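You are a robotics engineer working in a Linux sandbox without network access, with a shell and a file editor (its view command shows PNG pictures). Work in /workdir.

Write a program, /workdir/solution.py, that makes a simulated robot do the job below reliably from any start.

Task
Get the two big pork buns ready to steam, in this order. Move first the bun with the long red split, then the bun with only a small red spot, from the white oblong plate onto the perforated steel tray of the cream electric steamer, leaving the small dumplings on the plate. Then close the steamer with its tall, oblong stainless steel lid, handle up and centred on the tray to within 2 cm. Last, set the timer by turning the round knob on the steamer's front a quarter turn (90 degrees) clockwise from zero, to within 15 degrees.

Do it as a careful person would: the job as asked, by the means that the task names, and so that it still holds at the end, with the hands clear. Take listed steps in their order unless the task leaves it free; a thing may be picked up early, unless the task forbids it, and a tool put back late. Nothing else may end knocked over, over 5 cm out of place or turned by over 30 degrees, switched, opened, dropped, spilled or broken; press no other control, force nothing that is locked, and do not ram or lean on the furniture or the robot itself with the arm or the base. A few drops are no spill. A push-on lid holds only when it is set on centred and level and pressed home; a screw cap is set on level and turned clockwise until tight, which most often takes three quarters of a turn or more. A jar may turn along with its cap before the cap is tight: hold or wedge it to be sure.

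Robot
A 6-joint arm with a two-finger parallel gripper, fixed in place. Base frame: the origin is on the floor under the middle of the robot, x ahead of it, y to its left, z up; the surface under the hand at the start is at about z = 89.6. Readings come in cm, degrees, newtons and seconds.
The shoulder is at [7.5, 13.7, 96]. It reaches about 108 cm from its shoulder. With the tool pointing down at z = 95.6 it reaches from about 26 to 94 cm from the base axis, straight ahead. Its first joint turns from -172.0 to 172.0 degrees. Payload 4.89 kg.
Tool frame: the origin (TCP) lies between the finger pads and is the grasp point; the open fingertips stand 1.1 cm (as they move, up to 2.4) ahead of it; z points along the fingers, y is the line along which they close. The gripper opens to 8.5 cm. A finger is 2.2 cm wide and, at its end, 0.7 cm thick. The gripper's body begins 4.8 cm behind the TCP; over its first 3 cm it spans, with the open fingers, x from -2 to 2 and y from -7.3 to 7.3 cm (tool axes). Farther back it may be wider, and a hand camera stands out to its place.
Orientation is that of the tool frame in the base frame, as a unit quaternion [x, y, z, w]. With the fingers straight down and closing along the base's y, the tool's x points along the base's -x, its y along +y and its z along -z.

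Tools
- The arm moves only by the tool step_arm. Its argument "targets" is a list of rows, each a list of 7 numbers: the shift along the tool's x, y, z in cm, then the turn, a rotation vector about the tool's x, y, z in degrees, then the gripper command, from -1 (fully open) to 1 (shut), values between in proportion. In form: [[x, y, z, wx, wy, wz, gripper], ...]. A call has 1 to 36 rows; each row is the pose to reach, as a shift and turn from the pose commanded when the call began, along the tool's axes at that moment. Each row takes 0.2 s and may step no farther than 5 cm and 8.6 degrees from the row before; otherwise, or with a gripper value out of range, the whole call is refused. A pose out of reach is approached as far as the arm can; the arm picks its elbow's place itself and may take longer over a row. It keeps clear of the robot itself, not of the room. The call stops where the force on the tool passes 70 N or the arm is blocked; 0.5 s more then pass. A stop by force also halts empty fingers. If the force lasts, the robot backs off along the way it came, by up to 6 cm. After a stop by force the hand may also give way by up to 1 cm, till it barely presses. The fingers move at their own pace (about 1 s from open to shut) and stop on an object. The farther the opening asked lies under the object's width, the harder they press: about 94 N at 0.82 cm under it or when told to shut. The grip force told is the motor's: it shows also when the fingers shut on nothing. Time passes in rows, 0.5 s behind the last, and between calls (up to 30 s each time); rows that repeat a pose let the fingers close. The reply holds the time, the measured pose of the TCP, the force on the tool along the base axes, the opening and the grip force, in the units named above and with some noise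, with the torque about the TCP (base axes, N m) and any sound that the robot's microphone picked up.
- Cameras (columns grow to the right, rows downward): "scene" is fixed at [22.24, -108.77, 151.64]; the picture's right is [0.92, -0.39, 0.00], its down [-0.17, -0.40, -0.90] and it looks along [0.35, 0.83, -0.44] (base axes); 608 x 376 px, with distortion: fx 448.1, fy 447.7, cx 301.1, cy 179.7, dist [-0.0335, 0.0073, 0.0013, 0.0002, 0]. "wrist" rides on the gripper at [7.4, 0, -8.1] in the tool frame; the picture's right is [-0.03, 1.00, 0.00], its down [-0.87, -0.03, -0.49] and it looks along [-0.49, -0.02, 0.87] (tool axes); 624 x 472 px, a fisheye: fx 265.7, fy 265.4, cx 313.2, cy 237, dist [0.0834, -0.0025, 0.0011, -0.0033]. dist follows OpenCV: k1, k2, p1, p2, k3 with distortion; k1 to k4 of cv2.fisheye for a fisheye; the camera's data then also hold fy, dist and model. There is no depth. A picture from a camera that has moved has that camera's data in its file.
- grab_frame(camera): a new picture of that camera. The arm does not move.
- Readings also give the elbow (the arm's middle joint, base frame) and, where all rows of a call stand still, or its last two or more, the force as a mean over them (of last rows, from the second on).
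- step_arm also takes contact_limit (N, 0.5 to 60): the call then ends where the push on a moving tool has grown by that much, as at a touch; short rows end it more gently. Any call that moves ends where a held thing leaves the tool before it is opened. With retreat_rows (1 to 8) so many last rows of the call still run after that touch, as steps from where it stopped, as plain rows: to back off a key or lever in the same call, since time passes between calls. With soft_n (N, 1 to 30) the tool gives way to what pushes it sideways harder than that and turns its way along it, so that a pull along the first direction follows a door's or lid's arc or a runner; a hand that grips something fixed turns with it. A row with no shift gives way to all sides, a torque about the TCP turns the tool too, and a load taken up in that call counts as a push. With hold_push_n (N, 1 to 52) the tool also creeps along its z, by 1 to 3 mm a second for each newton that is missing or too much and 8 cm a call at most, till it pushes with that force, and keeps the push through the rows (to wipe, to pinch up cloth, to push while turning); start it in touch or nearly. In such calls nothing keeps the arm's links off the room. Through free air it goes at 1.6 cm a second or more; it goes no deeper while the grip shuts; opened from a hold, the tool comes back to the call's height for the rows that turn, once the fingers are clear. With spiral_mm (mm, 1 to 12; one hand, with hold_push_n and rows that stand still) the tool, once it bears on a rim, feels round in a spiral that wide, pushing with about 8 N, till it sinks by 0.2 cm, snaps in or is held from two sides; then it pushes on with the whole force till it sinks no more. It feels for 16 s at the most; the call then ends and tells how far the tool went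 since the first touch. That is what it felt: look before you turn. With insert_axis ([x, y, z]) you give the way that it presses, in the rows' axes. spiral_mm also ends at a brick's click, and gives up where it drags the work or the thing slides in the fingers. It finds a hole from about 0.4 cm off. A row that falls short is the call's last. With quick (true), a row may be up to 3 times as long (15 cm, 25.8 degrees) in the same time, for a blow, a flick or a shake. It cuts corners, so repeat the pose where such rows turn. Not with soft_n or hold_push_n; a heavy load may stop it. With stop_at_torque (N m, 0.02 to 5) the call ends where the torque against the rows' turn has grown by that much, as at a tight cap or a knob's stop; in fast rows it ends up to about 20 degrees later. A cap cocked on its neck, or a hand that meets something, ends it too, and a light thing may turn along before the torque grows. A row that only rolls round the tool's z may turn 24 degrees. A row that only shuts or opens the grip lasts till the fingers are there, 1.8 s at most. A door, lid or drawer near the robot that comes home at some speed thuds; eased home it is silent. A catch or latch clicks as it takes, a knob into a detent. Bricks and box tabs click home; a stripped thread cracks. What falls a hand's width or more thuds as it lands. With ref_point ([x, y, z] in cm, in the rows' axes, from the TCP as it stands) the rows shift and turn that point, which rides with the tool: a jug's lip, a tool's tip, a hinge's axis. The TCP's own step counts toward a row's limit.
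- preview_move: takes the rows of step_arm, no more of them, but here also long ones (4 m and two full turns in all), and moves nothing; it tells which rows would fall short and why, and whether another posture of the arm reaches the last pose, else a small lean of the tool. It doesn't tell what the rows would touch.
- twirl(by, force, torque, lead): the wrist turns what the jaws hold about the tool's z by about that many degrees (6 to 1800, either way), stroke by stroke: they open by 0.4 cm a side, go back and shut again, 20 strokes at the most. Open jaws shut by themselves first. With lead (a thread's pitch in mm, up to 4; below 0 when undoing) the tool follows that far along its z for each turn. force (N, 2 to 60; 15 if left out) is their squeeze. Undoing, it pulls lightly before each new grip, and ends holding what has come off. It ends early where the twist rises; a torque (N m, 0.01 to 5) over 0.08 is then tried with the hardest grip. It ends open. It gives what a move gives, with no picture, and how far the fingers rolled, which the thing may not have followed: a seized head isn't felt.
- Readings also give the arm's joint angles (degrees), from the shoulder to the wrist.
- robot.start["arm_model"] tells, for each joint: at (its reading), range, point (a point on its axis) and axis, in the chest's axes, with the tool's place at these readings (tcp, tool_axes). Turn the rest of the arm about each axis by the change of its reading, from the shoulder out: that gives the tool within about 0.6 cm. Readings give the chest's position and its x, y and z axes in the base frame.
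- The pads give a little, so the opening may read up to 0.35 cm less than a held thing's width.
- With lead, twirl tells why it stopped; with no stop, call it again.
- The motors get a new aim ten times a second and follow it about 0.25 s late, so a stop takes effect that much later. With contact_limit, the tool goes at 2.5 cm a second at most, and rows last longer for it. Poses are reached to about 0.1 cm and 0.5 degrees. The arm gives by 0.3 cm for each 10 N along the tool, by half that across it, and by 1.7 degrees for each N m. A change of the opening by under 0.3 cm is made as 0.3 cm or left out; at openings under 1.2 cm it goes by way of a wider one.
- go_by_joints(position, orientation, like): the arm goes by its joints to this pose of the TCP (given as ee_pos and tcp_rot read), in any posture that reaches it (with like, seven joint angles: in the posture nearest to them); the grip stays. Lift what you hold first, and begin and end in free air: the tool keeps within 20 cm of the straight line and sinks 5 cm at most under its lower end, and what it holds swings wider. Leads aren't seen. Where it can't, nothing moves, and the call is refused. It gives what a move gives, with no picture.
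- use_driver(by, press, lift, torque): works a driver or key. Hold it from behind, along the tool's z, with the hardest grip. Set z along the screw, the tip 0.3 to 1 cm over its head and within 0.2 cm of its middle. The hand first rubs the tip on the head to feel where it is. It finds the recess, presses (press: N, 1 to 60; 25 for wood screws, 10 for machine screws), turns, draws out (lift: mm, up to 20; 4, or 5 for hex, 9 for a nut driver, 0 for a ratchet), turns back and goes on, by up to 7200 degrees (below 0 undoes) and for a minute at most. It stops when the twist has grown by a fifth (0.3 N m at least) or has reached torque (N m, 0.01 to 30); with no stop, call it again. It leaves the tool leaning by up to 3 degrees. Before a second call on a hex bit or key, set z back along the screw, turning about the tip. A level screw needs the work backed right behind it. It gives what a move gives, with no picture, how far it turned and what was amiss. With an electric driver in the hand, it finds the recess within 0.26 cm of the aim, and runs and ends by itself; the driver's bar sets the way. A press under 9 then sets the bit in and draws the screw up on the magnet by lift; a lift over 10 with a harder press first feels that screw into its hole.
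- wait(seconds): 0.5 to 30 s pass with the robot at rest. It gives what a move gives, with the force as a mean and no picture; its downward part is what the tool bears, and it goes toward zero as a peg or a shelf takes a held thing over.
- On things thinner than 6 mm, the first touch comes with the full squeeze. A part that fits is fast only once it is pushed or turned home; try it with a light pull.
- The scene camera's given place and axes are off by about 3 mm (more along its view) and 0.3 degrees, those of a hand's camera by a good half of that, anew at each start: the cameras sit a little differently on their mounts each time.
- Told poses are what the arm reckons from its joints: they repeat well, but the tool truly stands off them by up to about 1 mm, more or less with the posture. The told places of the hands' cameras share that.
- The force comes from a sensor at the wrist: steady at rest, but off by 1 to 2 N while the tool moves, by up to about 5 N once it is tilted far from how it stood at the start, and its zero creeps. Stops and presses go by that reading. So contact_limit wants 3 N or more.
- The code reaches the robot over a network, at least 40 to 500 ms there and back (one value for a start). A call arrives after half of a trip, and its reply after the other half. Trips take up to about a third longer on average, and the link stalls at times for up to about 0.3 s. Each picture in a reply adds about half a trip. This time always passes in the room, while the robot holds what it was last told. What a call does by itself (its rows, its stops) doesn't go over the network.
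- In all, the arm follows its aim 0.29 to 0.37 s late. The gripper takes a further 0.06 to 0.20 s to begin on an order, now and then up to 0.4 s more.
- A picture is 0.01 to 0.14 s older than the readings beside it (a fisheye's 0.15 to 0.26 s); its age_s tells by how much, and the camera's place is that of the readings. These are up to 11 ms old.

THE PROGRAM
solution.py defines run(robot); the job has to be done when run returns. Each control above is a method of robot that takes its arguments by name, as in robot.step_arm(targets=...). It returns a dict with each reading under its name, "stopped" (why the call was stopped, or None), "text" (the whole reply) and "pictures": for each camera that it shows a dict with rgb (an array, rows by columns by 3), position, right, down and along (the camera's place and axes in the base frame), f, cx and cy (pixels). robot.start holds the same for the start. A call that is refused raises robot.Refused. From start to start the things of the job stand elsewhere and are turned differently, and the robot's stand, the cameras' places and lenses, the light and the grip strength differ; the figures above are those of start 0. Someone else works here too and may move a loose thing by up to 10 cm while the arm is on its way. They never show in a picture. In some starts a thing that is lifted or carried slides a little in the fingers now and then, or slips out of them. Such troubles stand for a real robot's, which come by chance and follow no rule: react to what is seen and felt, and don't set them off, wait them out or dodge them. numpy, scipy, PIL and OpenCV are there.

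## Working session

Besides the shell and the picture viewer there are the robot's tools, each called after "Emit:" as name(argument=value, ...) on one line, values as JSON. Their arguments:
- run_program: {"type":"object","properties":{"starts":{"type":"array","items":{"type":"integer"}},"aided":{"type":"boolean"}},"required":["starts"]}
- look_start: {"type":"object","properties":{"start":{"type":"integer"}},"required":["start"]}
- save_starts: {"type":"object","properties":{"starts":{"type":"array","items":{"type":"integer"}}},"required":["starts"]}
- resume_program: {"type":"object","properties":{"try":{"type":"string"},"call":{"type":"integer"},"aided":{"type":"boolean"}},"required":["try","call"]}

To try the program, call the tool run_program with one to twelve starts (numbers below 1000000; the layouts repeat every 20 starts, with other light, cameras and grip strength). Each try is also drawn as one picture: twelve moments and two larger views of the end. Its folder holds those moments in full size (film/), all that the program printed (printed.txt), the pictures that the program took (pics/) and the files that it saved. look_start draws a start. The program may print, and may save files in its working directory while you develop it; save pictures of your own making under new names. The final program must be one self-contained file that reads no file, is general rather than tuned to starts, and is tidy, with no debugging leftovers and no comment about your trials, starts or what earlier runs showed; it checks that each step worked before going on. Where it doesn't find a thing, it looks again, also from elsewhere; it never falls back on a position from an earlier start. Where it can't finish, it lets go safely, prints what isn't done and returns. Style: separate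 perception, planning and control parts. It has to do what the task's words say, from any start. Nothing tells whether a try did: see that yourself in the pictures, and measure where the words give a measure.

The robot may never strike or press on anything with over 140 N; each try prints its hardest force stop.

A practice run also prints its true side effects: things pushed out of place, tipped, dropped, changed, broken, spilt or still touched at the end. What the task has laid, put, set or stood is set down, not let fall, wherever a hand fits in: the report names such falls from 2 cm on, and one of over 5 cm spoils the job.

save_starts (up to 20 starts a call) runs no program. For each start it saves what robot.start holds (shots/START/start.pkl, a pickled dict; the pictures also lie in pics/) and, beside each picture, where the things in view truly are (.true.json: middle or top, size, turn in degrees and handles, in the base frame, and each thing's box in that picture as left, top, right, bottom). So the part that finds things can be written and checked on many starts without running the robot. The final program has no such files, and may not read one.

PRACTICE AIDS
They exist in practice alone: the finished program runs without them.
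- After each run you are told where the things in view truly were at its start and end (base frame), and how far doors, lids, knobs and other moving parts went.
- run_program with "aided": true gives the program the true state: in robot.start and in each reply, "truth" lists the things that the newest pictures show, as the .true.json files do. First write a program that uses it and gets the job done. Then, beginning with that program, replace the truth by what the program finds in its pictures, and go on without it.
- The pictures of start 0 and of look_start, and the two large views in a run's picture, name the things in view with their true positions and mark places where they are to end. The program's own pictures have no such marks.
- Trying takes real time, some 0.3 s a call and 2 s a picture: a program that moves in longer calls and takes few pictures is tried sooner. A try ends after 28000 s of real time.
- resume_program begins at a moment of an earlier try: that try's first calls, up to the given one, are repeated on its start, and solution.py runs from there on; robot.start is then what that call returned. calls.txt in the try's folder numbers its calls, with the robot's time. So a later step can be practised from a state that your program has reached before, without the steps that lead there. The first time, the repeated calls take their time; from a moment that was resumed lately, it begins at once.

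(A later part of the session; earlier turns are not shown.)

View /workdir/dev/v.png

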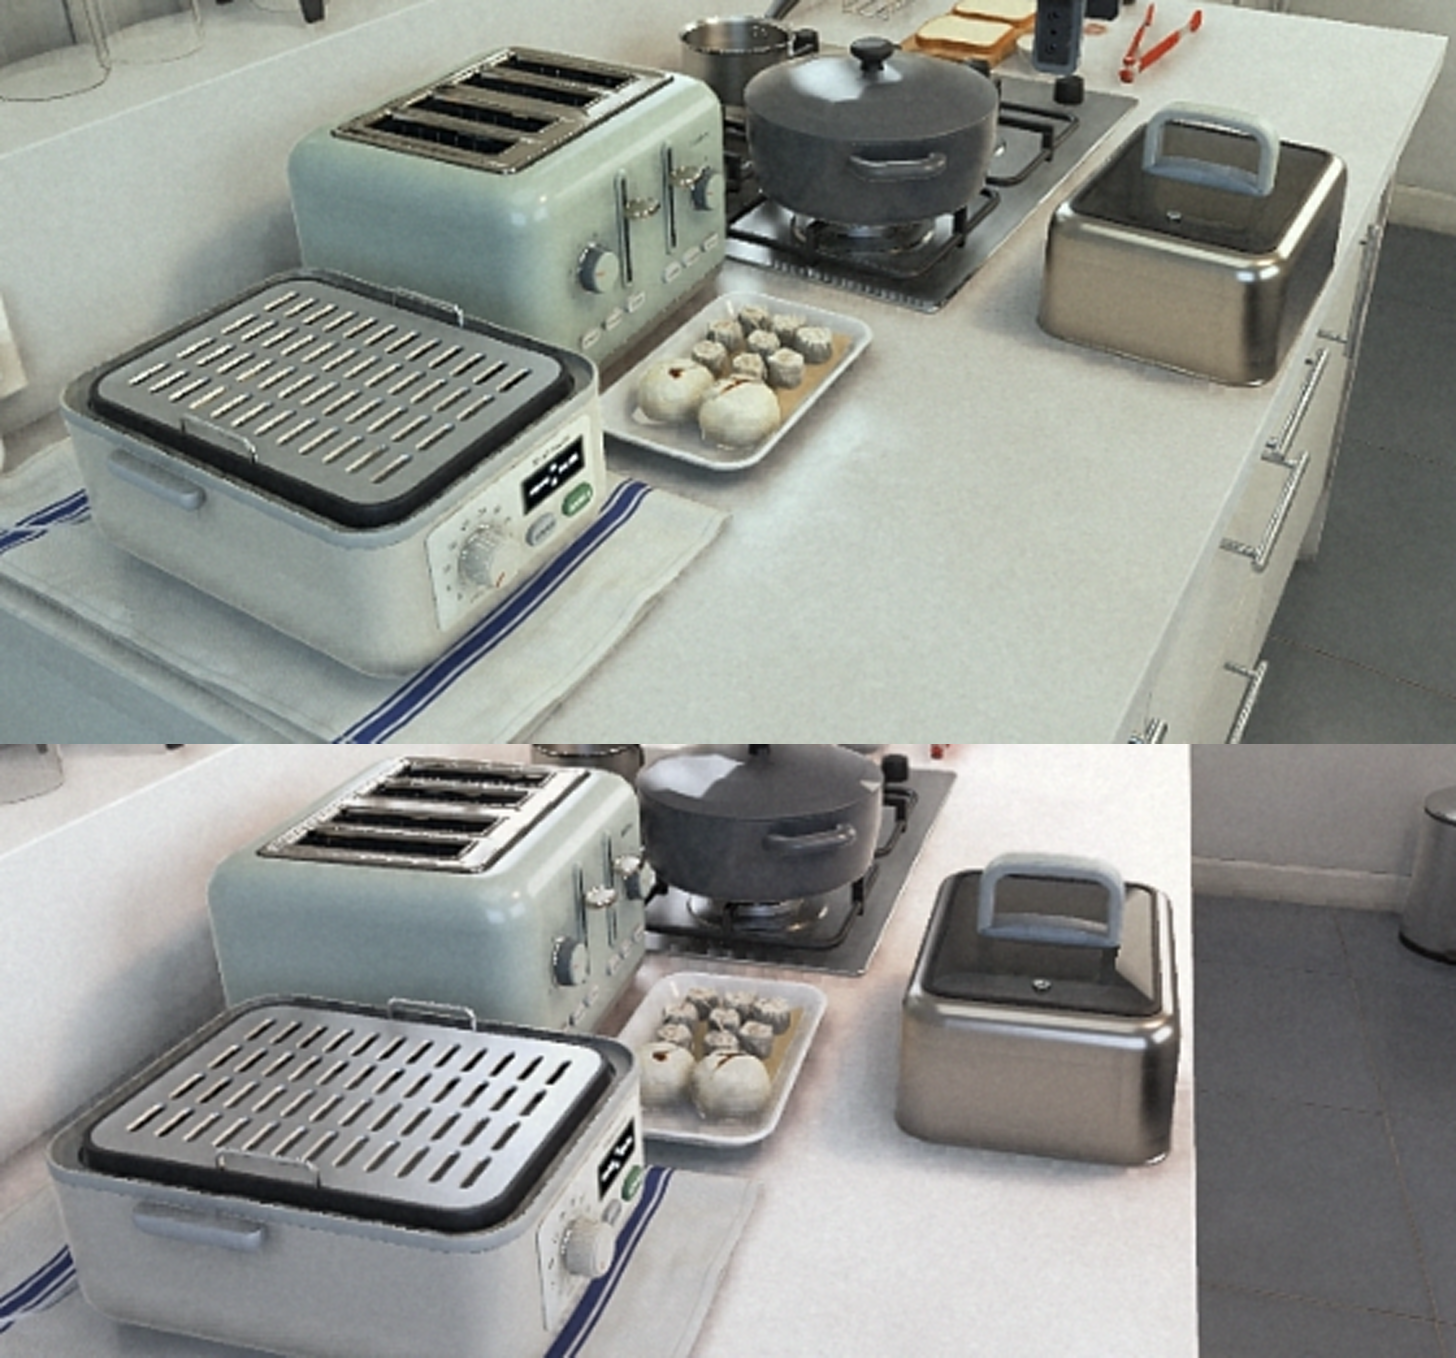

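```bash
cd /workdir; cat > dev/kin.py <<'E'
import numpy as np,pickle,json
from scipy.spatial.transform import Rotation as Rot
class Arm:
    def __init__(s,st):
        m=st['arm_model']; s.at=np.array(m['at']); s.rng=np.array(m['range'])
        c=np.array(st['chest position'])
        s.pt=np.array(m['point'])+c; s.ax=np.array(m['axis']); s.tcp=np.array(m['tcp'])+c; s.R=np.array(m['tool_axes']).T
        s.J=[0,1,3,4,5,6]
    def fk(s,q):
        R=np.eye(3);t=np.zeros(3);P=[];A=[]
        for j in s.J:
            P.append(R@s.pt[j]+t);A.append(R@s.ax[j])
            r=Rot.from_rotvec(s.ax[j]/np.linalg.norm(s.ax[j])*np.radians(q[j]-s.at[j])).as_matrix()
            t=t+R@(s.pt[j]-r@s.pt[j]);R=R@r
        return R@s.tcp+t,R@s.R,np.array(P),np.array(A)
    def ik(s,p,R,q0=None):
        q=(s.at if q0 is None else q0).copy()
        for i in range(100):
            pp,RR,P,A=s.fk(q)
            e=np.r_[p-pp,30*Rot.from_matrix(R@RR.T).as_rotvec()]
            if np.linalg.norm(e)<.01:break
            J=np.c_[np.cross(A,pp-P),30*A].T
            d=np.degrees(np.linalg.solve(J.T@J+1*np.eye(6),J.T@e)); d*=min(1,15/abs(d).max())
            q[s.J]+=d; q=np.clip(q,s.rng[:,0],s.rng[:,1])
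        return q,np.linalg.norm(e)
def rz(a):return Rot.from_euler('z',a,degrees=True).as_matrix()
def ry(a):return Rot.from_euler('y',a,degrees=True).as_matrix()
def rx(a):return Rot.from_euler('x',a,degrees=True).as_matrix()
DOWN=np.diag([-1.,1,-1])
if __name__=='__main__':
    np.set_printoptions(precision=1,suppress=True,linewidth=150)
    a=Arm(pickle.load(open('shots/0/start.pkl','rb')))
    for (x,y,z,yaw) in [(91,4.6,101.9,6),(90.5,-12.3,102.1,-4),(90.2,-1.8,103.5,1),(84.1,1.1,102.3,3)]:
        print(x,y)
        for side in (90,-90):
          for tilt in (0,30,45,60,75,-30,-45,-60,-75):
            R=rz(yaw+side)@ry(tilt)@DOWN
            q,e=a.ik(np.array([x,y,z+15]),R)
            print('  ',side,tilt,R[:,2].round(2),'camz',R[2,0].round(2),q,round(e,2))
E
python3 dev/kin.py
```

```text
91 4.6
   90 0 [ 0.  0. -1.] camz 0.0 [  -7.9   -9.8    0.   158.2  -66.    82.8 -104.4] 101.03
   90 30 [ 0.1 -0.5 -0.9] camz 0.5 [  2.1  72.8   0.    2.   45.3 120.  -95.3] 28.39
   90 45 [ 0.1 -0.7 -0.7] camz 0.71 [  5.5  71.2   0.    2.   54.  135.1 -91.6] 18.97
   90 60 [ 0.1 -0.9 -0.5] camz 0.87 [  8.2  70.1   0.    2.   58.6 150.  -86.6] 10.07
   90 75 [ 0.1 -1.  -0.3] camz 0.97 [  9.8  68.9   0.    2.   55.5 164.6 -76.2] 2.04
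   90 -30 [-0.1  0.5 -0.9] camz -0.5 [ -20.4  112.     0.     2.   -66.    50.9 -111.1] 96.47
   90 -45 [-0.1  0.7 -0.7] camz -0.71 [ -22.1  112.     0.     2.   -66.    39.8 -119.3] 92.7
   90 -60 [-0.1  0.9 -0.5] camz -0.87 [ -22.5  112.     0.     2.   -66.    32.1 -131.9] 86.53
   90 -75 [-0.1  1.  -0.3] camz -0.97 [ -21.5  109.7    0.     2.   -50.6   28.9 -150.8] 70.33
   -90 0 [ 0.  0. -1.] camz 0.0 [ -8.8 -10.    0.  158.4 -66.   80.4  75.5] 100.95
   -90 30 [-0.1  0.5 -0.9] camz 0.5 [-20.4 112.    0.    2.  -66.   50.8  69.6] 96.67
   -90 45 [-0.1  0.7 -0.7] camz 0.71 [-22.1 112.    0.    2.  -66.   39.8  61.2] 92.86
   -90 60 [-0.1  0.9 -0.5] camz 0.87 [-22.5 112.    0.    2.  -66.   32.1  48.4] 86.65
   -90 75 [-0.1  1.  -0.3] camz 0.97 [-21.5 109.8   0.    2.  -50.7  28.9  29.3] 70.42
   -90 -30 [ 0.1 -0.5 -0.9] camz -0.5 [  2.1  72.9   0.    2.   45.2 120.   84.7] 28.45
   -90 -45 [ 0.1 -0.7 -0.7] camz -0.71 [  5.6  71.2   0.    2.   54.  135.1  88.4] 19.02
   -90 -60 [ 0.1 -0.9 -0.5] camz -0.87 [  8.2  70.1   0.    2.   58.6 150.   93.4] 10.13
   -90 -75 [ 0.1 -1.  -0.3] camz -0.97 [  9.8  69.    0.    2.   55.4 164.6 103.8] 2.12
90.5 -12.3
   90 0 [ 0.  0. -1.] camz 0.0 [ -20.    -9.8    0.   158.   -66.    81.9 -104.8] 101.11
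   90 30 [-0.  -0.5 -0.9] camz 0.5 [ -9.3  72.7   0.    2.   46.3 119.9 -96.9] 28.24
   90 45 [-0.1 -0.7 -0.7] camz 0.71 [ -5.8  70.7   0.    2.   56.1 135.1 -93.5] 18.03
   90 60 [-0.1 -0.9 -0.5] camz 0.87 [ -3.2  68.9   0.    2.   62.3 150.1 -89.1] 7.68
   90 75 [-0.1 -1.  -0.3] camz 0.97 [ -1.6  63.3   0.   12.3  66.5 164.8 -80.7] 0.0
   90 -30 [ 0.   0.5 -0.9] camz -0.5 [ -31.7  112.     0.     2.   -66.    51.1 -112.6] 96.24
   90 -45 [ 0.1  0.7 -0.7] camz -0.71 [ -33.4  112.     0.     2.   -66.    40.  -120.6] 92.39
   90 -60 [ 0.1  0.9 -0.5] camz -0.87 [ -33.8  112.     0.     2.   -66.    32.6 -133. ] 86.2
   90 -75 [ 0.1  1.  -0.3] camz -0.97 [ -33.6  112.     0.     2.   -66.    27.9 -153.1] 76.6
   -90 0 [ 0.  0. -1.] camz 0.0 [-19.2  -9.2   0.  157.8 -66.   80.4  71.7] 101.0
   -90 30 [ 0.   0.5 -0.9] camz 0.5 [-31.8 112.    0.    2.  -66.   50.8  68.5] 96.56
   -90 45 [ 0.1  0.7 -0.7] camz 0.71 [-33.4 112.    0.    2.  -66.   40.2  60.2] 92.63
   -90 60 [ 0.1  0.9 -0.5] camz 0.87 [-33.8 112.    0.    2.  -66.   32.9  47.1] 86.22
   -90 75 [ 0.1  1.  -0.3] camz 0.97 [-33.6 112.    0.    2.  -66.   27.9  26.8] 76.56
   -90 -30 [-0.  -0.5 -0.9] camz -0.5 [ -9.3  72.7   0.    2.   46.2 119.9  83.1] 28.31
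   -90 -45 [-0.1 -0.7 -0.7] camz -0.71 [ -5.8  70.7   0.    2.   56.  135.1  86.5] 18.08
   -90 -60 [-0.1 -0.9 -0.5] camz -0.87 [ -3.2  69.    0.    2.   62.2 150.1  90.9] 7.75
   -90 -75 [-0.1 -1.  -0.3] camz -0.97 [ -1.6  63.3   0.   12.3  66.6 164.8  99.3] 0.0
90.2 -1.8
   90 0 [ 0.  0. -1.] camz 0.0 [  -9.9  -11.1    0.   158.9  -66.    83.4 -108.4] 101.74
   90 30 [ 0.  -0.5 -0.9] camz 0.5 [ -2.2  72.5   0.    2.   41.7 120.  -94.6] 30.25
   90 45 [ 0.  -0.7 -0.7] camz 0.71 [  1.2  70.5   0.    2.   51.1 135.1 -90.7] 20.1
   90 60 [ 0.  -0.9 -0.5] camz 0.87 [  3.9  69.4   0.    2.   55.4 150.  -85.3] 11.3
   90 75 [ 0.  -1.  -0.3] camz 0.97 [  5.5  68.7   0.    2.   50.9 164.4 -74.2] 4.36
   90 -30 [-0.   0.5 -0.9] camz -0.5 [ -24.8  112.     0.     2.   -66.    51.2 -110.5] 97.03
   90 -45 [-0.   0.7 -0.7] camz -0.71 [ -26.5  112.     0.     2.   -66.    40.1 -118.7] 93.34
   90 -60 [-0.   0.9 -0.5] camz -0.87 [ -26.9  112.     0.     2.   -66.    32.4 -131.9] 87.1
   90 -75 [-0.   1.  -0.3] camz -0.97 [ -26.1  106.7    0.     2.   -49.1   28.7 -150.3] 67.52
   -90 0 [ 0.  0. -1.] camz 0.0 [-10.2 -10.7   0.  159.  -66.   80.1  69. ] 101.59
   -90 30 [-0.   0.5 -0.9] camz 0.5 [-24.8 112.    0.    2.  -66.   51.1  70.2] 97.21
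   -90 45 [-0.   0.7 -0.7] camz 0.71 [-26.5 112.    0.    2.  -66.   40.1  61.7] 93.47
   -90 60 [-0.   0.9 -0.5] camz 0.87 [-26.9 112.    0.    2.  -66.   32.4  48.6] 87.28
   -90 75 [-0.   1.  -0.3] camz 0.97 [-26.1 106.8   0.    2.  -49.1  28.7  29.7] 67.62
   -90 -30 [ 0.  -0.5 -0.9] camz -0.5 [ -2.2  72.6   0.    2.   41.6 120.   85.4] 30.33
   -90 -45 [ 0.  -0.7 -0.7] camz -0.71 [  1.3  70.6   0.    2.   51.1 135.1  89.3] 20.15
   -90 -60 [ 0.  -0.9 -0.5] camz -0.87 [  3.9  69.4   0.    2.   55.3 150.   94.7] 11.36
   -90 -75 [ 0.  -1.  -0.3] camz -0.97 [  5.5  68.8   0.    2.   50.9 164.4 105.8] 4.42
84.1 1.1
   90 0 [ 0.  0. -1.] camz 0.0 [  -9.1   48.3    0.    15.7   64.    90.  -102.1] 0.01
   90 30 [ 0.  -0.5 -0.9] camz 0.5 [ -0.2  45.    0.   27.3  74.1 119.9 -93.6] 0.0
   90 45 [ 0.  -0.7 -0.7] camz 0.71 [  3.5  44.6   0.   33.2  77.3 135.  -89.2] 0.0
   90 60 [ 0.1 -0.9 -0.5] camz 0.87 [  6.3  45.    0.   38.6  77.9 149.8 -83.3] 0.0
   90 75 [ 0.1 -1.  -0.3] camz 0.97 [  8.1  46.6   0.   41.2  69.5 164.2 -71. ] 0.0
   90 -30 [-0.   0.5 -0.9] camz -0.5 [ -17.6   54.2    0.     6.1   48.8   62.1 -113.5] 0.01
   90 -45 [-0.   0.7 -0.7] camz -0.71 [ -21.    59.6    0.     2.    36.3   49.7 -122.1] 2.71
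   90 -60 [-0.1  0.9 -0.5] camz -0.87 [ -23.6   66.4    0.     2.    18.3   38.9 -134.4] 9.97
   90 -75 [-0.1  1.  -0.3] camz -0.97 [ -25.3   79.4    0.     2.   -13.8   30.7 -152.5] 25.33
   -90 0 [ 0.  0. -1.] camz 0.0 [-9.1 48.3  0.  15.6 63.9 90.  77.9] 0.0
   -90 30 [-0.   0.5 -0.9] camz 0.5 [-17.6  54.3   0.    5.9  48.7  62.1  66.5] 0.01
   -90 45 [-0.   0.7 -0.7] camz 0.71 [-21.   59.7   0.    2.   36.2  49.7  57.9] 2.84
   -90 60 [-0.1  0.9 -0.5] camz 0.87 [-23.6  66.5   0.    2.   18.2  38.9  45.6] 10.07
   -90 75 [-0.1  1.  -0.3] camz 0.97 [-25.3  79.5   0.    2.  -13.9  30.7  27.5] 25.45
   -90 -30 [ 0.  -0.5 -0.9] camz -0.5 [ -0.2  45.1   0.   27.2  74.1 119.9  86.4] 0.0
   -90 -45 [ 0.  -0.7 -0.7] camz -0.71 [  3.5  44.6   0.   33.2  77.3 135.   90.8] 0.0
   -90 -60 [ 0.1 -0.9 -0.5] camz -0.87 [  6.3  45.    0.   38.6  77.8 149.8  96.7] 0.0
   -90 -75 [ 0.1 -1.  -0.3] camz -0.97 [  8.1  46.6   0.   41.2  69.5 164.2 108.9] 0.0
```

```bash
cd /workdir; cat > dev/reach.py <<'E'
from kin import *
def need(p,R):
    W=p-24.2*R[:,2]-np.array([6,0,96.])
    r=np.hypot(*W[:2]); a=np.arctan2(W[1],W[0])-np.arcsin(13.4/r)
    n=np.array([-np.sin(a),np.cos(a),0]); 
    u=np.cross(R[:,2],n); s=np.linalg.norm(u);u/=s
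    w1=W-10*u-13.4*n
    return np.linalg.norm(w1)
if __name__=='__main__':
  np.set_printoptions(precision=1,suppress=True,linewidth=150)
  a=Arm(pickle.load(open('shots/0/start.pkl','rb')))
  n=a.ax[1]; pr=lambda v:np.linalg.norm(v-n*(v@n))
  print(pr(a.pt[3]-a.pt[1]),pr(a.pt[4]-a.pt[3]),need(a.tcp,a.R),pr(a.pt[4]-a.pt[1]),(a.pt[6]-a.pt[0])@n)
  for (x,y,z,yaw) in [(91,4.6,101.9,6),(90.5,-12.3,102.1,-4),(90.2,-1.8,103.5,1),(87.4,4,103.4,4),(84.1,1.1,102.3,3)]:
    print(x,y)
    for fwd in (0,5,10,15,20,30,45):
        print('  fwd',fwd,np.array([need(np.array([x,y,z+15]),rz(yaw)@ry(-fwd)@rz(90)@ry(t)@DOWN) for t in (0,15,30,45,60,70,80)]))
E
python3 dev/reach.py
```

```text
42.49569128475422 39.20070152420997 62.22024917550599 62.22317721362665 13.394181000000001
91 4.6
  fwd 0 [86.7 86.  85.1 84.  82.8 82.1 82.2]
  fwd 5 [84.4 83.8 83.1 82.3 81.4 81.  81.3]
  fwd 10 [82.1 81.6 81.1 80.6 80.1 80.  80.5]
  fwd 15 [79.8 79.4 79.1 78.9 78.9 79.  79.8]
  fwd 20 [77.6 77.2 77.2 77.3 77.7 78.1 79.1]
  fwd 30 [73.1 73.  73.5 74.3 75.6 76.5 77.8]
  fwd 45 [67.1 67.4 68.7 70.7 73.3 75.1 76.7]
90.5 -12.3
  fwd 0 [87.  86.2 85.1 83.8 82.4 81.6 81.2]
  fwd 5 [84.8 84.  83.1 82.1 81.1 80.5 80.4]
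  fwd 10 [82.5 81.8 81.1 80.5 79.8 79.5 79.7]
  fwd 15 [80.2 79.6 79.2 78.8 78.6 78.6 79. ]
  fwd 20 [77.9 77.4 77.2 77.2 77.5 77.8 78.4]
  fwd 30 [73.5 73.2 73.5 74.3 75.5 76.4 77.4]
  fwd 45 [67.5 67.6 68.7 70.7 73.2 75.1 76.7]
90.2 -1.8
  fwd 0 [86.8 86.2 85.3 84.2 83.  82.3 82.6]
  fwd 5 [84.5 84.  83.3 82.4 81.6 81.2 81.8]
  fwd 10 [82.2 81.7 81.3 80.7 80.3 80.1 80.9]
  fwd 15 [79.9 79.5 79.3 79.1 79.  79.1 80.2]
  fwd 20 [77.6 77.4 77.3 77.4 77.8 78.2 79.4]
  fwd 30 [73.1 73.1 73.6 74.4 75.6 76.5 78. ]
  fwd 45 [67.1 67.4 68.6 70.6 73.1 74.9 76.5]
87.4 4
  fwd 0 [84.4 83.9 83.1 82.1 81.  80.5 81.3]
  fwd 5 [82.1 81.7 81.1 80.4 79.6 79.4 80.4]
  fwd 10 [79.8 79.5 79.1 78.7 78.3 78.3 79.6]
  fwd 15 [77.5 77.3 77.1 77.  77.  77.2 78.8]
  fwd 20 [75.2 75.1 75.1 75.3 75.7 76.2 78. ]
  fwd 30 [70.7 70.8 71.3 72.2 73.4 74.4 76.5]
  fwd 45 [64.6 65.  66.4 68.4 70.9 72.6 74.6]
84.1 1.1
  fwd 0 [80.9 80.3 79.4 78.3 77.1 76.5 77. ]
  fwd 5 [78.7 78.1 77.4 76.6 75.7 75.4 76.2]
  fwd 10 [76.4 75.9 75.4 74.9 74.4 74.3 75.4]
  fwd 15 [74.1 73.7 73.4 73.2 73.1 73.3 74.5]
  fwd 20 [71.8 71.5 71.4 71.5 71.8 72.3 73.8]
  fwd 30 [67.3 67.2 67.6 68.5 69.6 70.5 72.3]
  fwd 45 [61.1 61.4 62.6 64.6 67.1 68.8 70.6]
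```

```bash
cd /workdir; cat > dev/base.py <<'E'
import numpy as np, cv2, pickle
from scipy.spatial.transform import Rotation as Rot
def rz(a):return Rot.from_euler('z',a,degrees=True).as_matrix()
def ry(a):return Rot.from_euler('y',a,degrees=True).as_matrix()
def rx(a):return Rot.from_euler('x',a,degrees=True).as_matrix()
DOWN=np.diag([-1.,1,-1])
np.set_printoptions(precision=2,suppress=True,linewidth=170)
class Hand:
    def __init__(s,robot):
        s.robot=robot; s.last=robot.start; s.grip=-1.0; s.shots=[]; s.T={}
        s.note(robot.start)
    def note(s,r):
        if 'ee_pos' in r: s.last=r
        t=r.get('truth') or []
        if isinstance(t,dict): t=t.get('things',[])
        for x in t: s.T[x['name']]=x
        return r
    @property
    def p(s):return np.array(s.last['ee_pos'],float)
    @property
    def R(s):return Rot.from_quat(s.last['tcp_rot']).as_matrix()
    def move(s,p,R=None,step=4.,turn=8.,**kw):
        p0,R0=s.p,s.R
        R=R0 if R is None else R
        d=R0.T@(np.array(p,float)-p0); w=np.degrees(Rot.from_matrix(R0.T@R).as_rotvec())
        n=int(np.ceil(max(np.linalg.norm(d)/step,np.linalg.norm(w)/turn,1)))
        n=min(n,36)
        rows=[[*map(float,d*k/n),*map(float,w*k/n),s.grip] for k in range(1,n+1)]
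        r=s.note(s.robot.step_arm(targets=rows,**kw))
        if r['stopped']:print('stopped',r['stopped'])
        return r
    def jaws(s,w,n=1):
        s.grip=float(np.clip(1-2*w/8.5,-1,1))
        return s.note(s.robot.step_arm(targets=[[0,0,0,0,0,0,s.grip]]*n))
    def look(s,name,cam='wrist'):
        r=s.note(s.robot.grab_frame(camera=cam))
        pickle.dump(dict(pic=r['pictures'][cam],T=dict(s.T),p=s.p,R=s.R,w=s.last['grip_width']),open(name+'.pkl','wb'))
        return r
    def say(s,t=''):
        l=s.last
        print(t,'t',l['time'],s.p,'F',l['ft_force'],'M',l['moment'],'w',l['grip_width'],'ff',l['finger_force'])
E
cat dev/base.py - > solution.py <<'E'
def run(robot):
    h=Hand(robot);T=h.T
    k=T['steamer timer knob']; yaw=np.degrees(np.arctan2(k['axis'][1],k['axis'][0])); Z=rz(yaw)
    b=(np.array(T['split pork bun']['centre'])+T['round pork bun']['centre'])/2
    t=T['steaming tray']; t=np.array(t.get('top',t.get('centre')))
    L=T['stainless steel steamer lid']; l=np.array(L['handles'][0]); ly=L['yaw']
    kn=np.array(k['centre'])
    r=h.move([62,-25,128],DOWN); print(r['text'],r.keys(),r['pictures'].keys())
    r=h.look('over'); print(r['text'],r.keys())
    h.move(l+[7,0,12],rz(ly)@DOWN);h.look('lid1')
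    R=rz(ly-90)@ry(-20)@DOWN
    h.move(l-14*R[:,2],R);h.look('lid2')
    h.move(l-5*R[:,2],R);h.look('lid3')
    h.move(l-14*R[:,2],R)
    h.move(b+Z@[-2,0,28],Z@DOWN)
    h.move(b+Z@[-2,0,16],Z@DOWN);h.look('bun1')
    h.move(b+Z@[-1,0,7],Z@DOWN);h.look('bun2');h.look('sbun2','scene')
    h.move(b+Z@[-1,-6,7],Z@DOWN);h.look('bun3')
    h.move(b+Z@[-2,0,28],Z@DOWN)
    R=Z@ry(-20)@DOWN
    h.move(t+Z@[-4,0,17],R);h.look('tray1')
    h.move(t+Z@[3,0,10],Z@ry(-12)@DOWN);h.look('tray2');h.look('stray2','scene')
    h.move(kn+Z@[-15,0,20],R)
    h.move(kn+Z@[-10,0,8],Z@ry(-25)@DOWN);h.look('knob1');h.look('sknob','scene')
    print(h.last['text'])
E
```

```text
(no output)
```

Emit:
run_program(starts=[3], aided=true)

```text
start 3: the program ran to its end; ended at 37 s after 27 calls; force stops 0; side effects: none; picture: runs/002_start3/film.png
truly, at the start (base frame, cm): split pork bun middle [63.9, -34.7, 91.4]; steaming tray top [82.3, -13.6, 101.8], turned 84.0 degrees; round pork bun middle [69.7, -35.5, 91.2]; stainless steel steamer lid middle [36.7, -71.0, 97.7], turned -7.0 degrees; steamer timer knob middle [66.9, -8.2, 96.4], turned to 0.0 degrees (shut 0.0, open 270.0); start button middle [66.7, -17.0, 94.6], slid to -0.0 (shut 0.0, open 0.2); keep-warm button middle [67.1, -13.5, 94.6], slid to -0.0 (shut 0.0, open 0.2)
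truly, at the end (base frame, cm): split pork bun middle [63.9, -34.7, 91.4]; steaming tray top [82.3, -13.6, 101.8], turned 84.0 degrees; round pork bun middle [69.7, -35.5, 91.2]; stainless steel steamer lid middle [41.4, -73.3, 97.7], turned -7.0 degrees; steamer timer knob middle [66.9, -8.2, 96.4], turned to 0.0 degrees (shut 0.0, open 270.0); keep-warm button middle [67.1, -13.5, 94.6], slid to -0.0 (shut 0.0, open 0.2); start button middle [66.7, -17.0, 94.6], slid to -0.0 (shut 0.0, open 0.2); steaming tray middle [82.3, -13.6, 101.9], turned 84.0 degrees; food steamer middle [82.2, -13.6, 95.4], turned -97.0 degrees; top left unit drawer middle [56.0, -22.7, 76.1], slid to 0.0 (shut 0.0, open 47.5); blue-striped tea towel middle [85.1, -13.4, 89.2], its own corners [[62.7, 3.4, 89.2], [62.8, 2.8, 89.3], [110.6, -2.0, 89.3], [110.5, -1.8, 89.2]], 51% lying open; left browning dial middle [76.3, -36.0, 99.9], turned to 48.0 degrees (shut 0.0, open 240.0); left reheat button middle [76.9, -35.1, 94.3], slid to -0.0 (shut 0.0, open 0.2); shumai dumpling middle [65.8, -40.2, 90.8]; oblong dumpling plate middle [66.7, -39.8, 90.2], turned -94.0 degrees; shumai dumpling middle [63.3, -42.1, 90.8]
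truly, parts that move: steamer timer knob turns from 0 (shut) to 270 (open) degrees: 0 at the start, 0 to 0 on the way, 0 at the end; start button slides from 0 (shut) to 2 (open) mm: -0 at the start, -0 to -0 on the way, -0 at the end; keep-warm button slides from 0 (shut) to 2 (open) mm: -0 at the start, -0 to -0 on the way, -0 at the end; left browning dial turns from 0 (shut) to 240 (open) degrees: 48 at the start, 48 to 48 on the way, 48 at the end; left reheat button slides from 0 (shut) to 2 (open) mm: -0 at the start, -0 to -0 on the way, -0 at the end; left frozen button slides from 0 (shut) to 2 (open) mm: -0 at the start, -0 to -0 on the way, -0 at the end; left toaster lever slides from 0 (shut) to 64 (open) mm: -0 at the start, -0 to -0 on the way, -0 at the end; left stop button slides from 0 (shut) to 2 (open) mm: -0 at the start, -0 to -0 on the way, -0 at the end
time: 2.1
ee_pos: [62.01, -24.9, 127.9]
tcp_rot: [0.001, 1.0, 0.001, 0.0]
ft_force: [-0.4, 0.0, -0.3]
moment: [-0.02, -0.06, 0.0]
grip_width: 8.52
finger_force: 0.1
joint angles: [-36.7, 19.3, 0.0, 46.5, 65.7, 89.9, -36.6]
elbow: [17.71, -7.81, 136.1]
joints allow a turn about the tool's z of: [210.0, -130.0]
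chest position: [0.02, -0.0, 95.99]
chest axes: [[1.0, 0.0, -0.0001], [0.0, 1.0, 0.0], [0.0001, 0.0, 1.0]] dict_keys(['stopped', 'text', 'time', 'ee_pos', 'tcp_rot', 'ft_force', 'moment', 'grip_width', 'finger_force', 'joint angles', 'elbow', "joints allow a turn about the tool's z of", 'chest position', 'chest axes', 'truth', 'pictures']) dict_keys([])
taken dict_keys(['stopped', 'text', 'taken', 'truth', 'pictures'])
time: 35.8
ee_pos: [57.01, -6.99, 104.4]
tcp_rot: [0.06, 0.975, -0.013, 0.213]
ft_force: [-0.5, -0.1, 0.4]
moment: [-0.01, -0.06, 0.05]
grip_width: 8.52
finger_force: 0.0
joint angles: [-26.9, -8.1, 0.0, 121.7, 137.0, 81.8, -18.2]
elbow: [1.0, 3.28, 138.09]
joints allow a turn about the tool's z of: [190.0, -150.0]
chest position: [0.01, -0.0, 95.99]
chest axes: [[1.0, 0.0, 0.0], [0.0, 1.0, 0.0], [0.0, 0.0, 1.0]]
```

```bash
cd /workdir; ls runs/002_start3 runs/002_start3/*/ | head -70 | tr '\n' ' '; cat > dev/mont.py <<'E'
import sys,pickle,cv2,numpy as np
def tile(L,c):
    h=max(i.shape[0] for i in L);w=max(i.shape[1] for i in L)
    L=[cv2.copyMakeBorder(i if i.ndim==3 else cv2.cvtColor(i,cv2.COLOR_GRAY2BGR),0,h-i.shape[0],0,w-i.shape[1],0) for i in L]
    while len(L)%c:L.append(np.zeros_like(L[0]))
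    return np.vstack([np.hstack(L[j:j+c]) for j in range(0,len(L),c)])
if __name__=='__main__':
    c=int(sys.argv[1]);L=[]
    for f in sys.argv[2:]:
        im=pickle.load(open(f,'rb'))['pic']['rgb'][:,:,::-1].copy() if f.endswith('pkl') else cv2.imread(f)
        cv2.putText(im,'/'.join(f.split('/')[-2:])[:-4],(5,18),0,0.55,(0,255,255),2);L.append(im)
    cv2.imwrite('/workdir/dev/v.png',tile(L,c))
E
cd runs/002_start3; python3 ../../dev/mont.py 3 {over,lid1,lid2,lid3,bun1,bun2,tray1,tray2,knob1}.pkl; python3 -c "
import pickle
for n in ['over','lid1','lid2','lid3']: print(pickle.load(open(n+'.pkl','rb'))['T']['stainless steel steamer lid']['centre'])
for k,v in pickle.load(open('knob1.pkl','rb'))['T'].items():
    if 'left' not in k: print(v)"; head -8 calls.txt | cut -c1-200
```

```text
runs/002_start3: bun1.pkl bun2.pkl bun3.pkl calls.txt film film.png knob1.pkl lid1.pkl lid2.pkl lid3.pkl over.pkl pics printed.txt sbun2.pkl sknob.pkl solution.py stray2.pkl tray1.pkl tray2.pkl  runs/002_start3/film/: 00_0s.png 01_6s.png 02_12s.png 03_12s.png 04_17s.png 05_22s.png 06_28s.png 07_31s.png 08_36s.png 09_36s.png 10_37s.png 11_37s.png  runs/002_start3/pics/: 000_scene.json 000_scene.png 000_wrist.json 000_wrist.png 002_wrist.json 002_wrist.png 005_wrist.json 005_wrist.png 007_wrist.json 007_wrist.png 010_wrist.json 010_wrist.png 015_wrist.json 015_wrist.png 017_wrist.json 017_wrist.png 018_scene.json 018_scene.png 020_wrist.json 020_wrist.png 024_wrist.json 024_wrist.png 026_wrist.json 026_wrist.png 027_scene.json 027_scene.png 030_wrist.json 030_wrist.png 032_scene.json 032_scene.png [36.7, -71.0, 97.7]
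[36.7, -71.0, 97.7]
[36.7, -71.0, 97.7]
[41.4, -73.3, 97.7]
{'name': 'split pork bun', 'centre': [63.9, -34.7, 91.4], 'corners': [[66.9, -34.4, 90.9], [63.1, -31.9, 90.2], [61.0, -35.1, 91.1], [65.0, -37.9, 91.3]], 'top_z': 93.4}
{'name': 'steaming tray', 'centre': [82.3, -13.6, 101.9], 'size': [18.4, 26.4, 3.3], 'yaw': 84.0, 'tilt': 0, 'foot_top_z': [100.2, 103.5], 'handles': [[81.4, -22.4, 103.2], [83.1, -4.8, 103.2]]}
{'name': 'round pork bun', 'centre': [69.7, -35.5, 91.2], 'corners': [[71.9, -37.5, 90.9], [71.5, -33.1, 90.9], [67.4, -33.5, 90.9], [68.2, -38.0, 90.3]], 'top_z': 93.2}
{'name': 'stainless steel steamer lid', 'centre': [41.4, -73.3, 97.7], 'size': [20.2, 28.2, 17.2], 'yaw': -7.0, 'tilt': 0, 'foot_top_z': [89.1, 106.3], 'handles': [[41.4, -73.3, 105.9]]}
{'name': 'steamer timer knob', 'centre': [66.9, -8.2, 96.4], 'handles': [[66.6, -8.1, 96.4]], 'moves': 'turns', 'axis': [0.99, -0.12, 0.0], 'pivot': [67.9, -8.3, 96.4], 'now': 0.0, 'shut_open': [0.0, 270.0]}
{'name': 'start button', 'centre': [66.7, -17.0, 94.6], 'moves': 'slides', 'axis': [0.99, -0.12, 0.0], 'now': -0.0, 'shut_open': [0.0, 0.2]}
{'name': 'keep-warm button', 'centre': [67.1, -13.5, 94.6], 'moves': 'slides', 'axis': [0.99, -0.12, 0.0], 'now': -0.0, 'shut_open': [0.0, 0.2]}
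{'name': 'shumai dumpling', 'centre': [69.7, -41.0, 90.7], 'corners': [[71.1, -41.5, 90.8], [70.2, -39.7, 90.8], [68.5, -40.5, 90.0], [69.3, -42.3, 90.8]], 'top_z': 91.8}
{'name': 'food steamer', 'centre': [82.2, -13.6, 95.4], 'size': [23.8, 29.7, 12.3], 'yaw': -97.0, 'tilt': 0, 'foot_top_z': [89.2, 101.5]}
{'name': 'dutch oven lid', 'centre': [68.1, -72.4, 104.8], 'size': [24.0, 24.0, 6.0], 'yaw': -58.0, 'tilt': 0, 'foot_top_z': [101.8, 107.8], 'handles': [[68.1, -72.4, 107.2]]}
{'name': 'dutch oven', 'centre': [68.1, -72.4, 98.2], 'size': [29.8, 23.8, 8.7], 'yaw': -58.0, 'tilt': 0, 'foot_top_z': [93.9, 102.5], 'handles': [[75.5, -84.3, 100.9], [60.7, -60.5, 100.9]]}
{'name': 'right browning dial', 'centre': [75.4, -52.4, 99.9], 'handles': [[75.1, -52.4, 99.9]], 'moves': 'turns', 'axis': [1.0, -0.06, 0.0], 'pivot': [76.1, -52.4, 99.9], 'now': 48.0, 'shut_open': [0.0, 240.0]}
{'name': 'right reheat button', 'centre': [75.9, -53.4, 94.3], 'moves': 'slides', 'axis': [1.0, -0.06, 0.0], 'now': -0.0, 'shut_open': [0.0, 0.2]}
{'name': 'right frozen button', 'centre': [76.1, -50.2, 94.3], 'moves': 'slides', 'axis': [1.0, -0.06, 0.0], 'now': -0.0, 'shut_open': [0.0, 0.2]}
{'name': 'top middle unit pan drawer', 'centre': [50.2, -77.4, 76.0], 'handles': [[25.8, -74.8, 77.8]], 'moves': 'slides', 'axis': [-0.99, 0.11, 0.0], 'now': 0.0, 'shut_open': [0.0, 47.5]}
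{'name': 'oblong dumpling plate', 'centre': [66.7, -39.8, 90.2], 'size': [23.4, 14.7, 2.2], 'yaw': -94.0, 'tilt': 0, 'foot_top_z': [89.1, 91.3]}
{'name': 'baking paper', 'centre': [66.2, -42.0, 89.8], 'corners': [[71.0, -50.2, 89.9], [72.1, -34.6, 89.7], [61.5, -33.9, 90.0], [60.5, -49.2, 90.2]], 'top_z': 90.2, 'own_corners': [[61.5, -33.9, 90.0], [60.5, -49.2, 90.2], [71.0, -50.2, 89.9], [72.1, -34.6, 89.7]], 'lies_open': 1.0}
{'name': 'blue-striped tea towel', 'centre': [85.1, -13.4, 89.2], 'corners': [[107.6, -30.7, 89.2], [110.5, -1.8, 89.2], [62.7, 3.4, 89.2], [59.9, -25.4, 89.2]], 'top_z': 90.0, 'own_corners': [[62.7, 3.4, 89.2], [62.8, 2.8, 89.3], [110.6, -2.0, 89.3], [110.5, -1.8, 89.2]], 'lies_open': 0.51}
{'name': 'steamer cord', 'centre': [104.6, -13.2, 90.1], 'corners': [[112.4, -9.9, 93.9], [103.6, -4.2, 89.6], [96.3, -20.3, 92.2], [105.7, -22.5, 89.6]], 'top_z': 93.9}
{'name': 'steamer plug', 'centre': [113.5, -10.0, 96.9], 'size': [3.4, 3.6, 4.3], 'yaw': -96.0, 'tilt': 90, 'foot_top_z': [95.1, 98.7]}
1 2.1 s step_arm
2 2.4 s grab_frame
3 6.1 s step_arm
4 6.4 s grab_frame
5 9.9 s step_arm
6 10.2 s grab_frame
7 12.0 s step_arm
8 12.3 s grab_frame
```

View /workdir/dev/v.png

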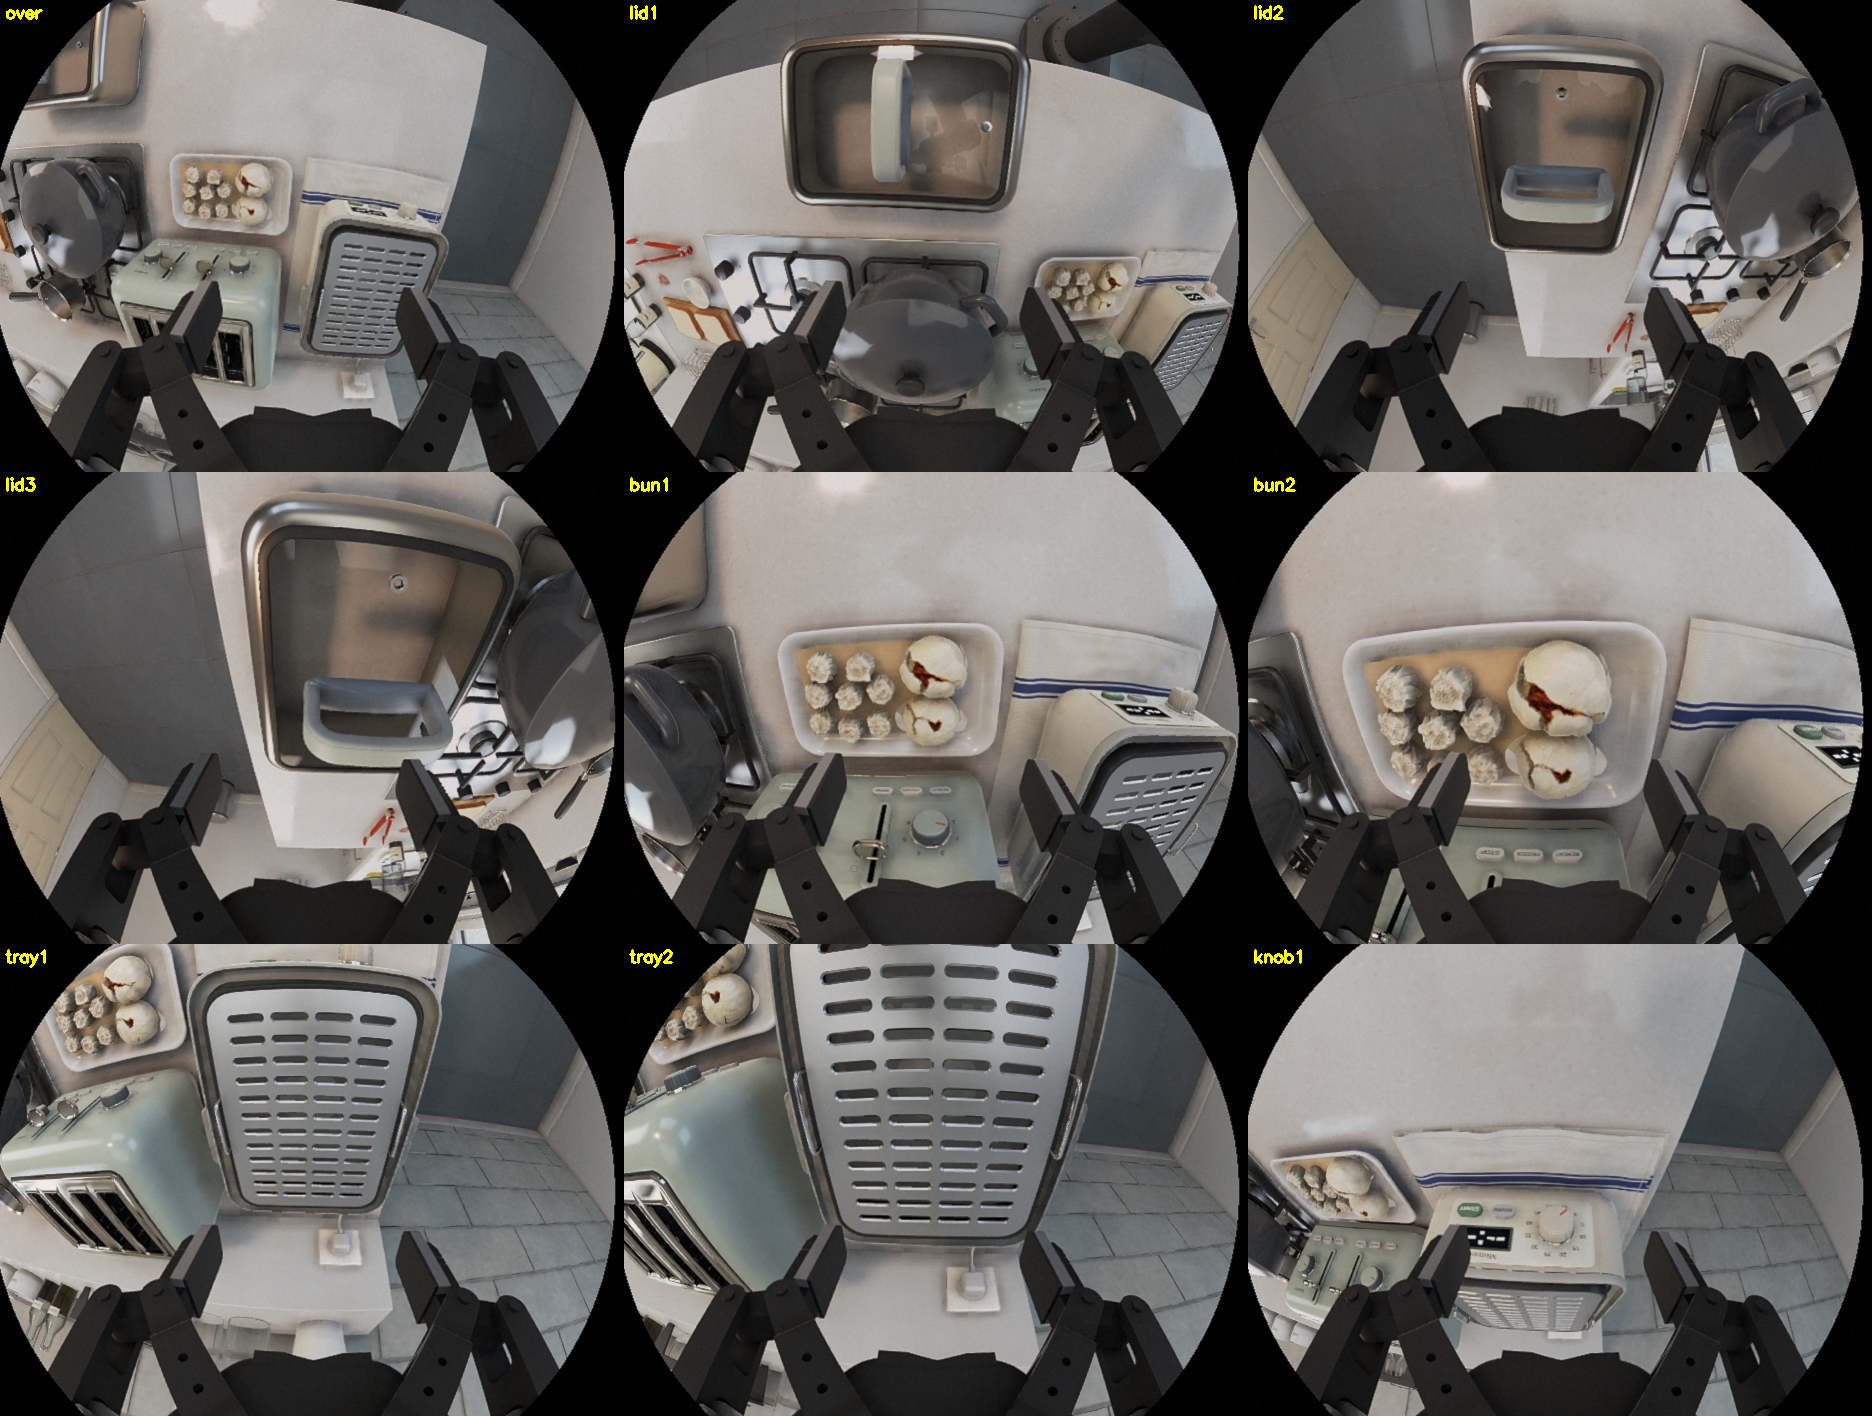

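```bash
cd /workdir; cat > dev/cam.py <<'E'
import numpy as np,cv2,pickle
class View:
    def __init__(s,pic):
        s.rgb=np.asarray(pic['rgb']); s.pos=np.array(pic['position'],float)
        s.axes=np.array([pic['right'],pic['down'],pic['along']],float)
        s.f=np.array([pic['f'],pic.get('fy',pic['f'])]); s.c=np.array([pic['cx'],pic['cy']]); s.k=np.array(pic['dist']); s.fish=pic['model']=='fisheye'
    def project(s,P):
        q=(np.asarray(P,float)-s.pos)@s.axes.T
        if s.fish:
            r=np.hypot(q[...,0],q[...,1])+1e-9; t=np.arctan2(r,q[...,2]); t2=t*t;k=s.k
            d=t*(1+t2*(k[0]+t2*(k[1]+t2*(k[2]+t2*k[3]))))
            return q[...,:2]*(d/r)[...,None]*s.f+s.c
        x=q[...,0]/q[...,2];y=q[...,1]/q[...,2];r2=x*x+y*y;k1,k2,p1,p2,k3=s.k
        g=1+r2*(k1+r2*(k2+r2*k3))
        return np.stack([x*g+2*p1*x*y+p2*(r2+2*x*x),y*g+p1*(r2+2*y*y)+2*p2*x*y],-1)*s.f+s.c
    def ray(s,uv):
        uv=np.asarray(uv,float).reshape(-1,1,2);K=np.array([[s.f[0],0,s.c[0]],[0,s.f[1],s.c[1]],[0,0,1]])
        n=(cv2.fisheye.undistortPoints(uv,K,s.k) if s.fish else cv2.undistortPoints(uv,K,s.k))[:,0]
        d=np.c_[n,np.ones(len(n))]@s.axes
        return d/np.linalg.norm(d,axis=1)[:,None]
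    def ortho(s,o,a,b,ha,hb,res=.05,grid=False):
        u=np.arange(-ha,ha+1e-6,res);v=np.arange(-hb,hb+1e-6,res)
        P=np.array(o)+u[None,:,None]*np.array(a)+v[:,None,None]*np.array(b)
        m=s.project(P).astype(np.float32)
        im=cv2.remap(s.rgb,m[...,0],m[...,1],cv2.INTER_CUBIC)[:,:,::-1].copy()
        if grid:
            for i in range(-int(ha),int(ha)+1):
                for j in range(-int(hb),int(hb)+1):
                    big=i%5==0 and j%5==0
                    cv2.circle(im,(round((i+ha)/res),round((j+hb)/res)),2 if big else 0,(0,0,255) if big else (0,255,0),-1)
        return im
def load(f):
    d=pickle.load(open(f,'rb'));v=View(d['pic']);v.d=d;return v
E
cat > dev/t1.py <<'E'
from cam import *;from base import *;from mont import tile
D='/workdir/runs/002_start3/'
Z=rz(-6.3);L=[]
L.append(load(D+'tray1.pkl').ortho([82.3,-13.6,101.8],Z[:,0],-Z[:,1],17,13,.05,1))
Z=rz(-7)
L.append(load(D+'lid1.pkl').ortho([36.7,-71,101],Z[:,1],Z[:,0],17,13,.05,1))
L.append(load(D+'lid2.pkl').ortho([36.7,-71,101],Z[:,1],Z[:,0],17,13,.05,1))
L.append(load(D+'bun2.pkl').ortho([66.7,-37,91.5],[0,1,0],[1,0,0],11.3,8.6,1/30,1))
Z=rz(-6.6)
L.append(load(D+'knob1.pkl').ortho([67.6,-11.3,96.4],-Z[:,1],[0,0,-1],11.3,8.6,1/30,1))
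v=load(D+'sbun2.pkl');L.append(v.ortho(v.d['p']+[0,0,10],v.d['R'][:,0],[0,0,-1],17,13,.05,1))
cv2.imwrite('/workdir/dev/v.png',tile(L,3))
E
cd dev; python3 t1.py
```

```text
(no output)
```

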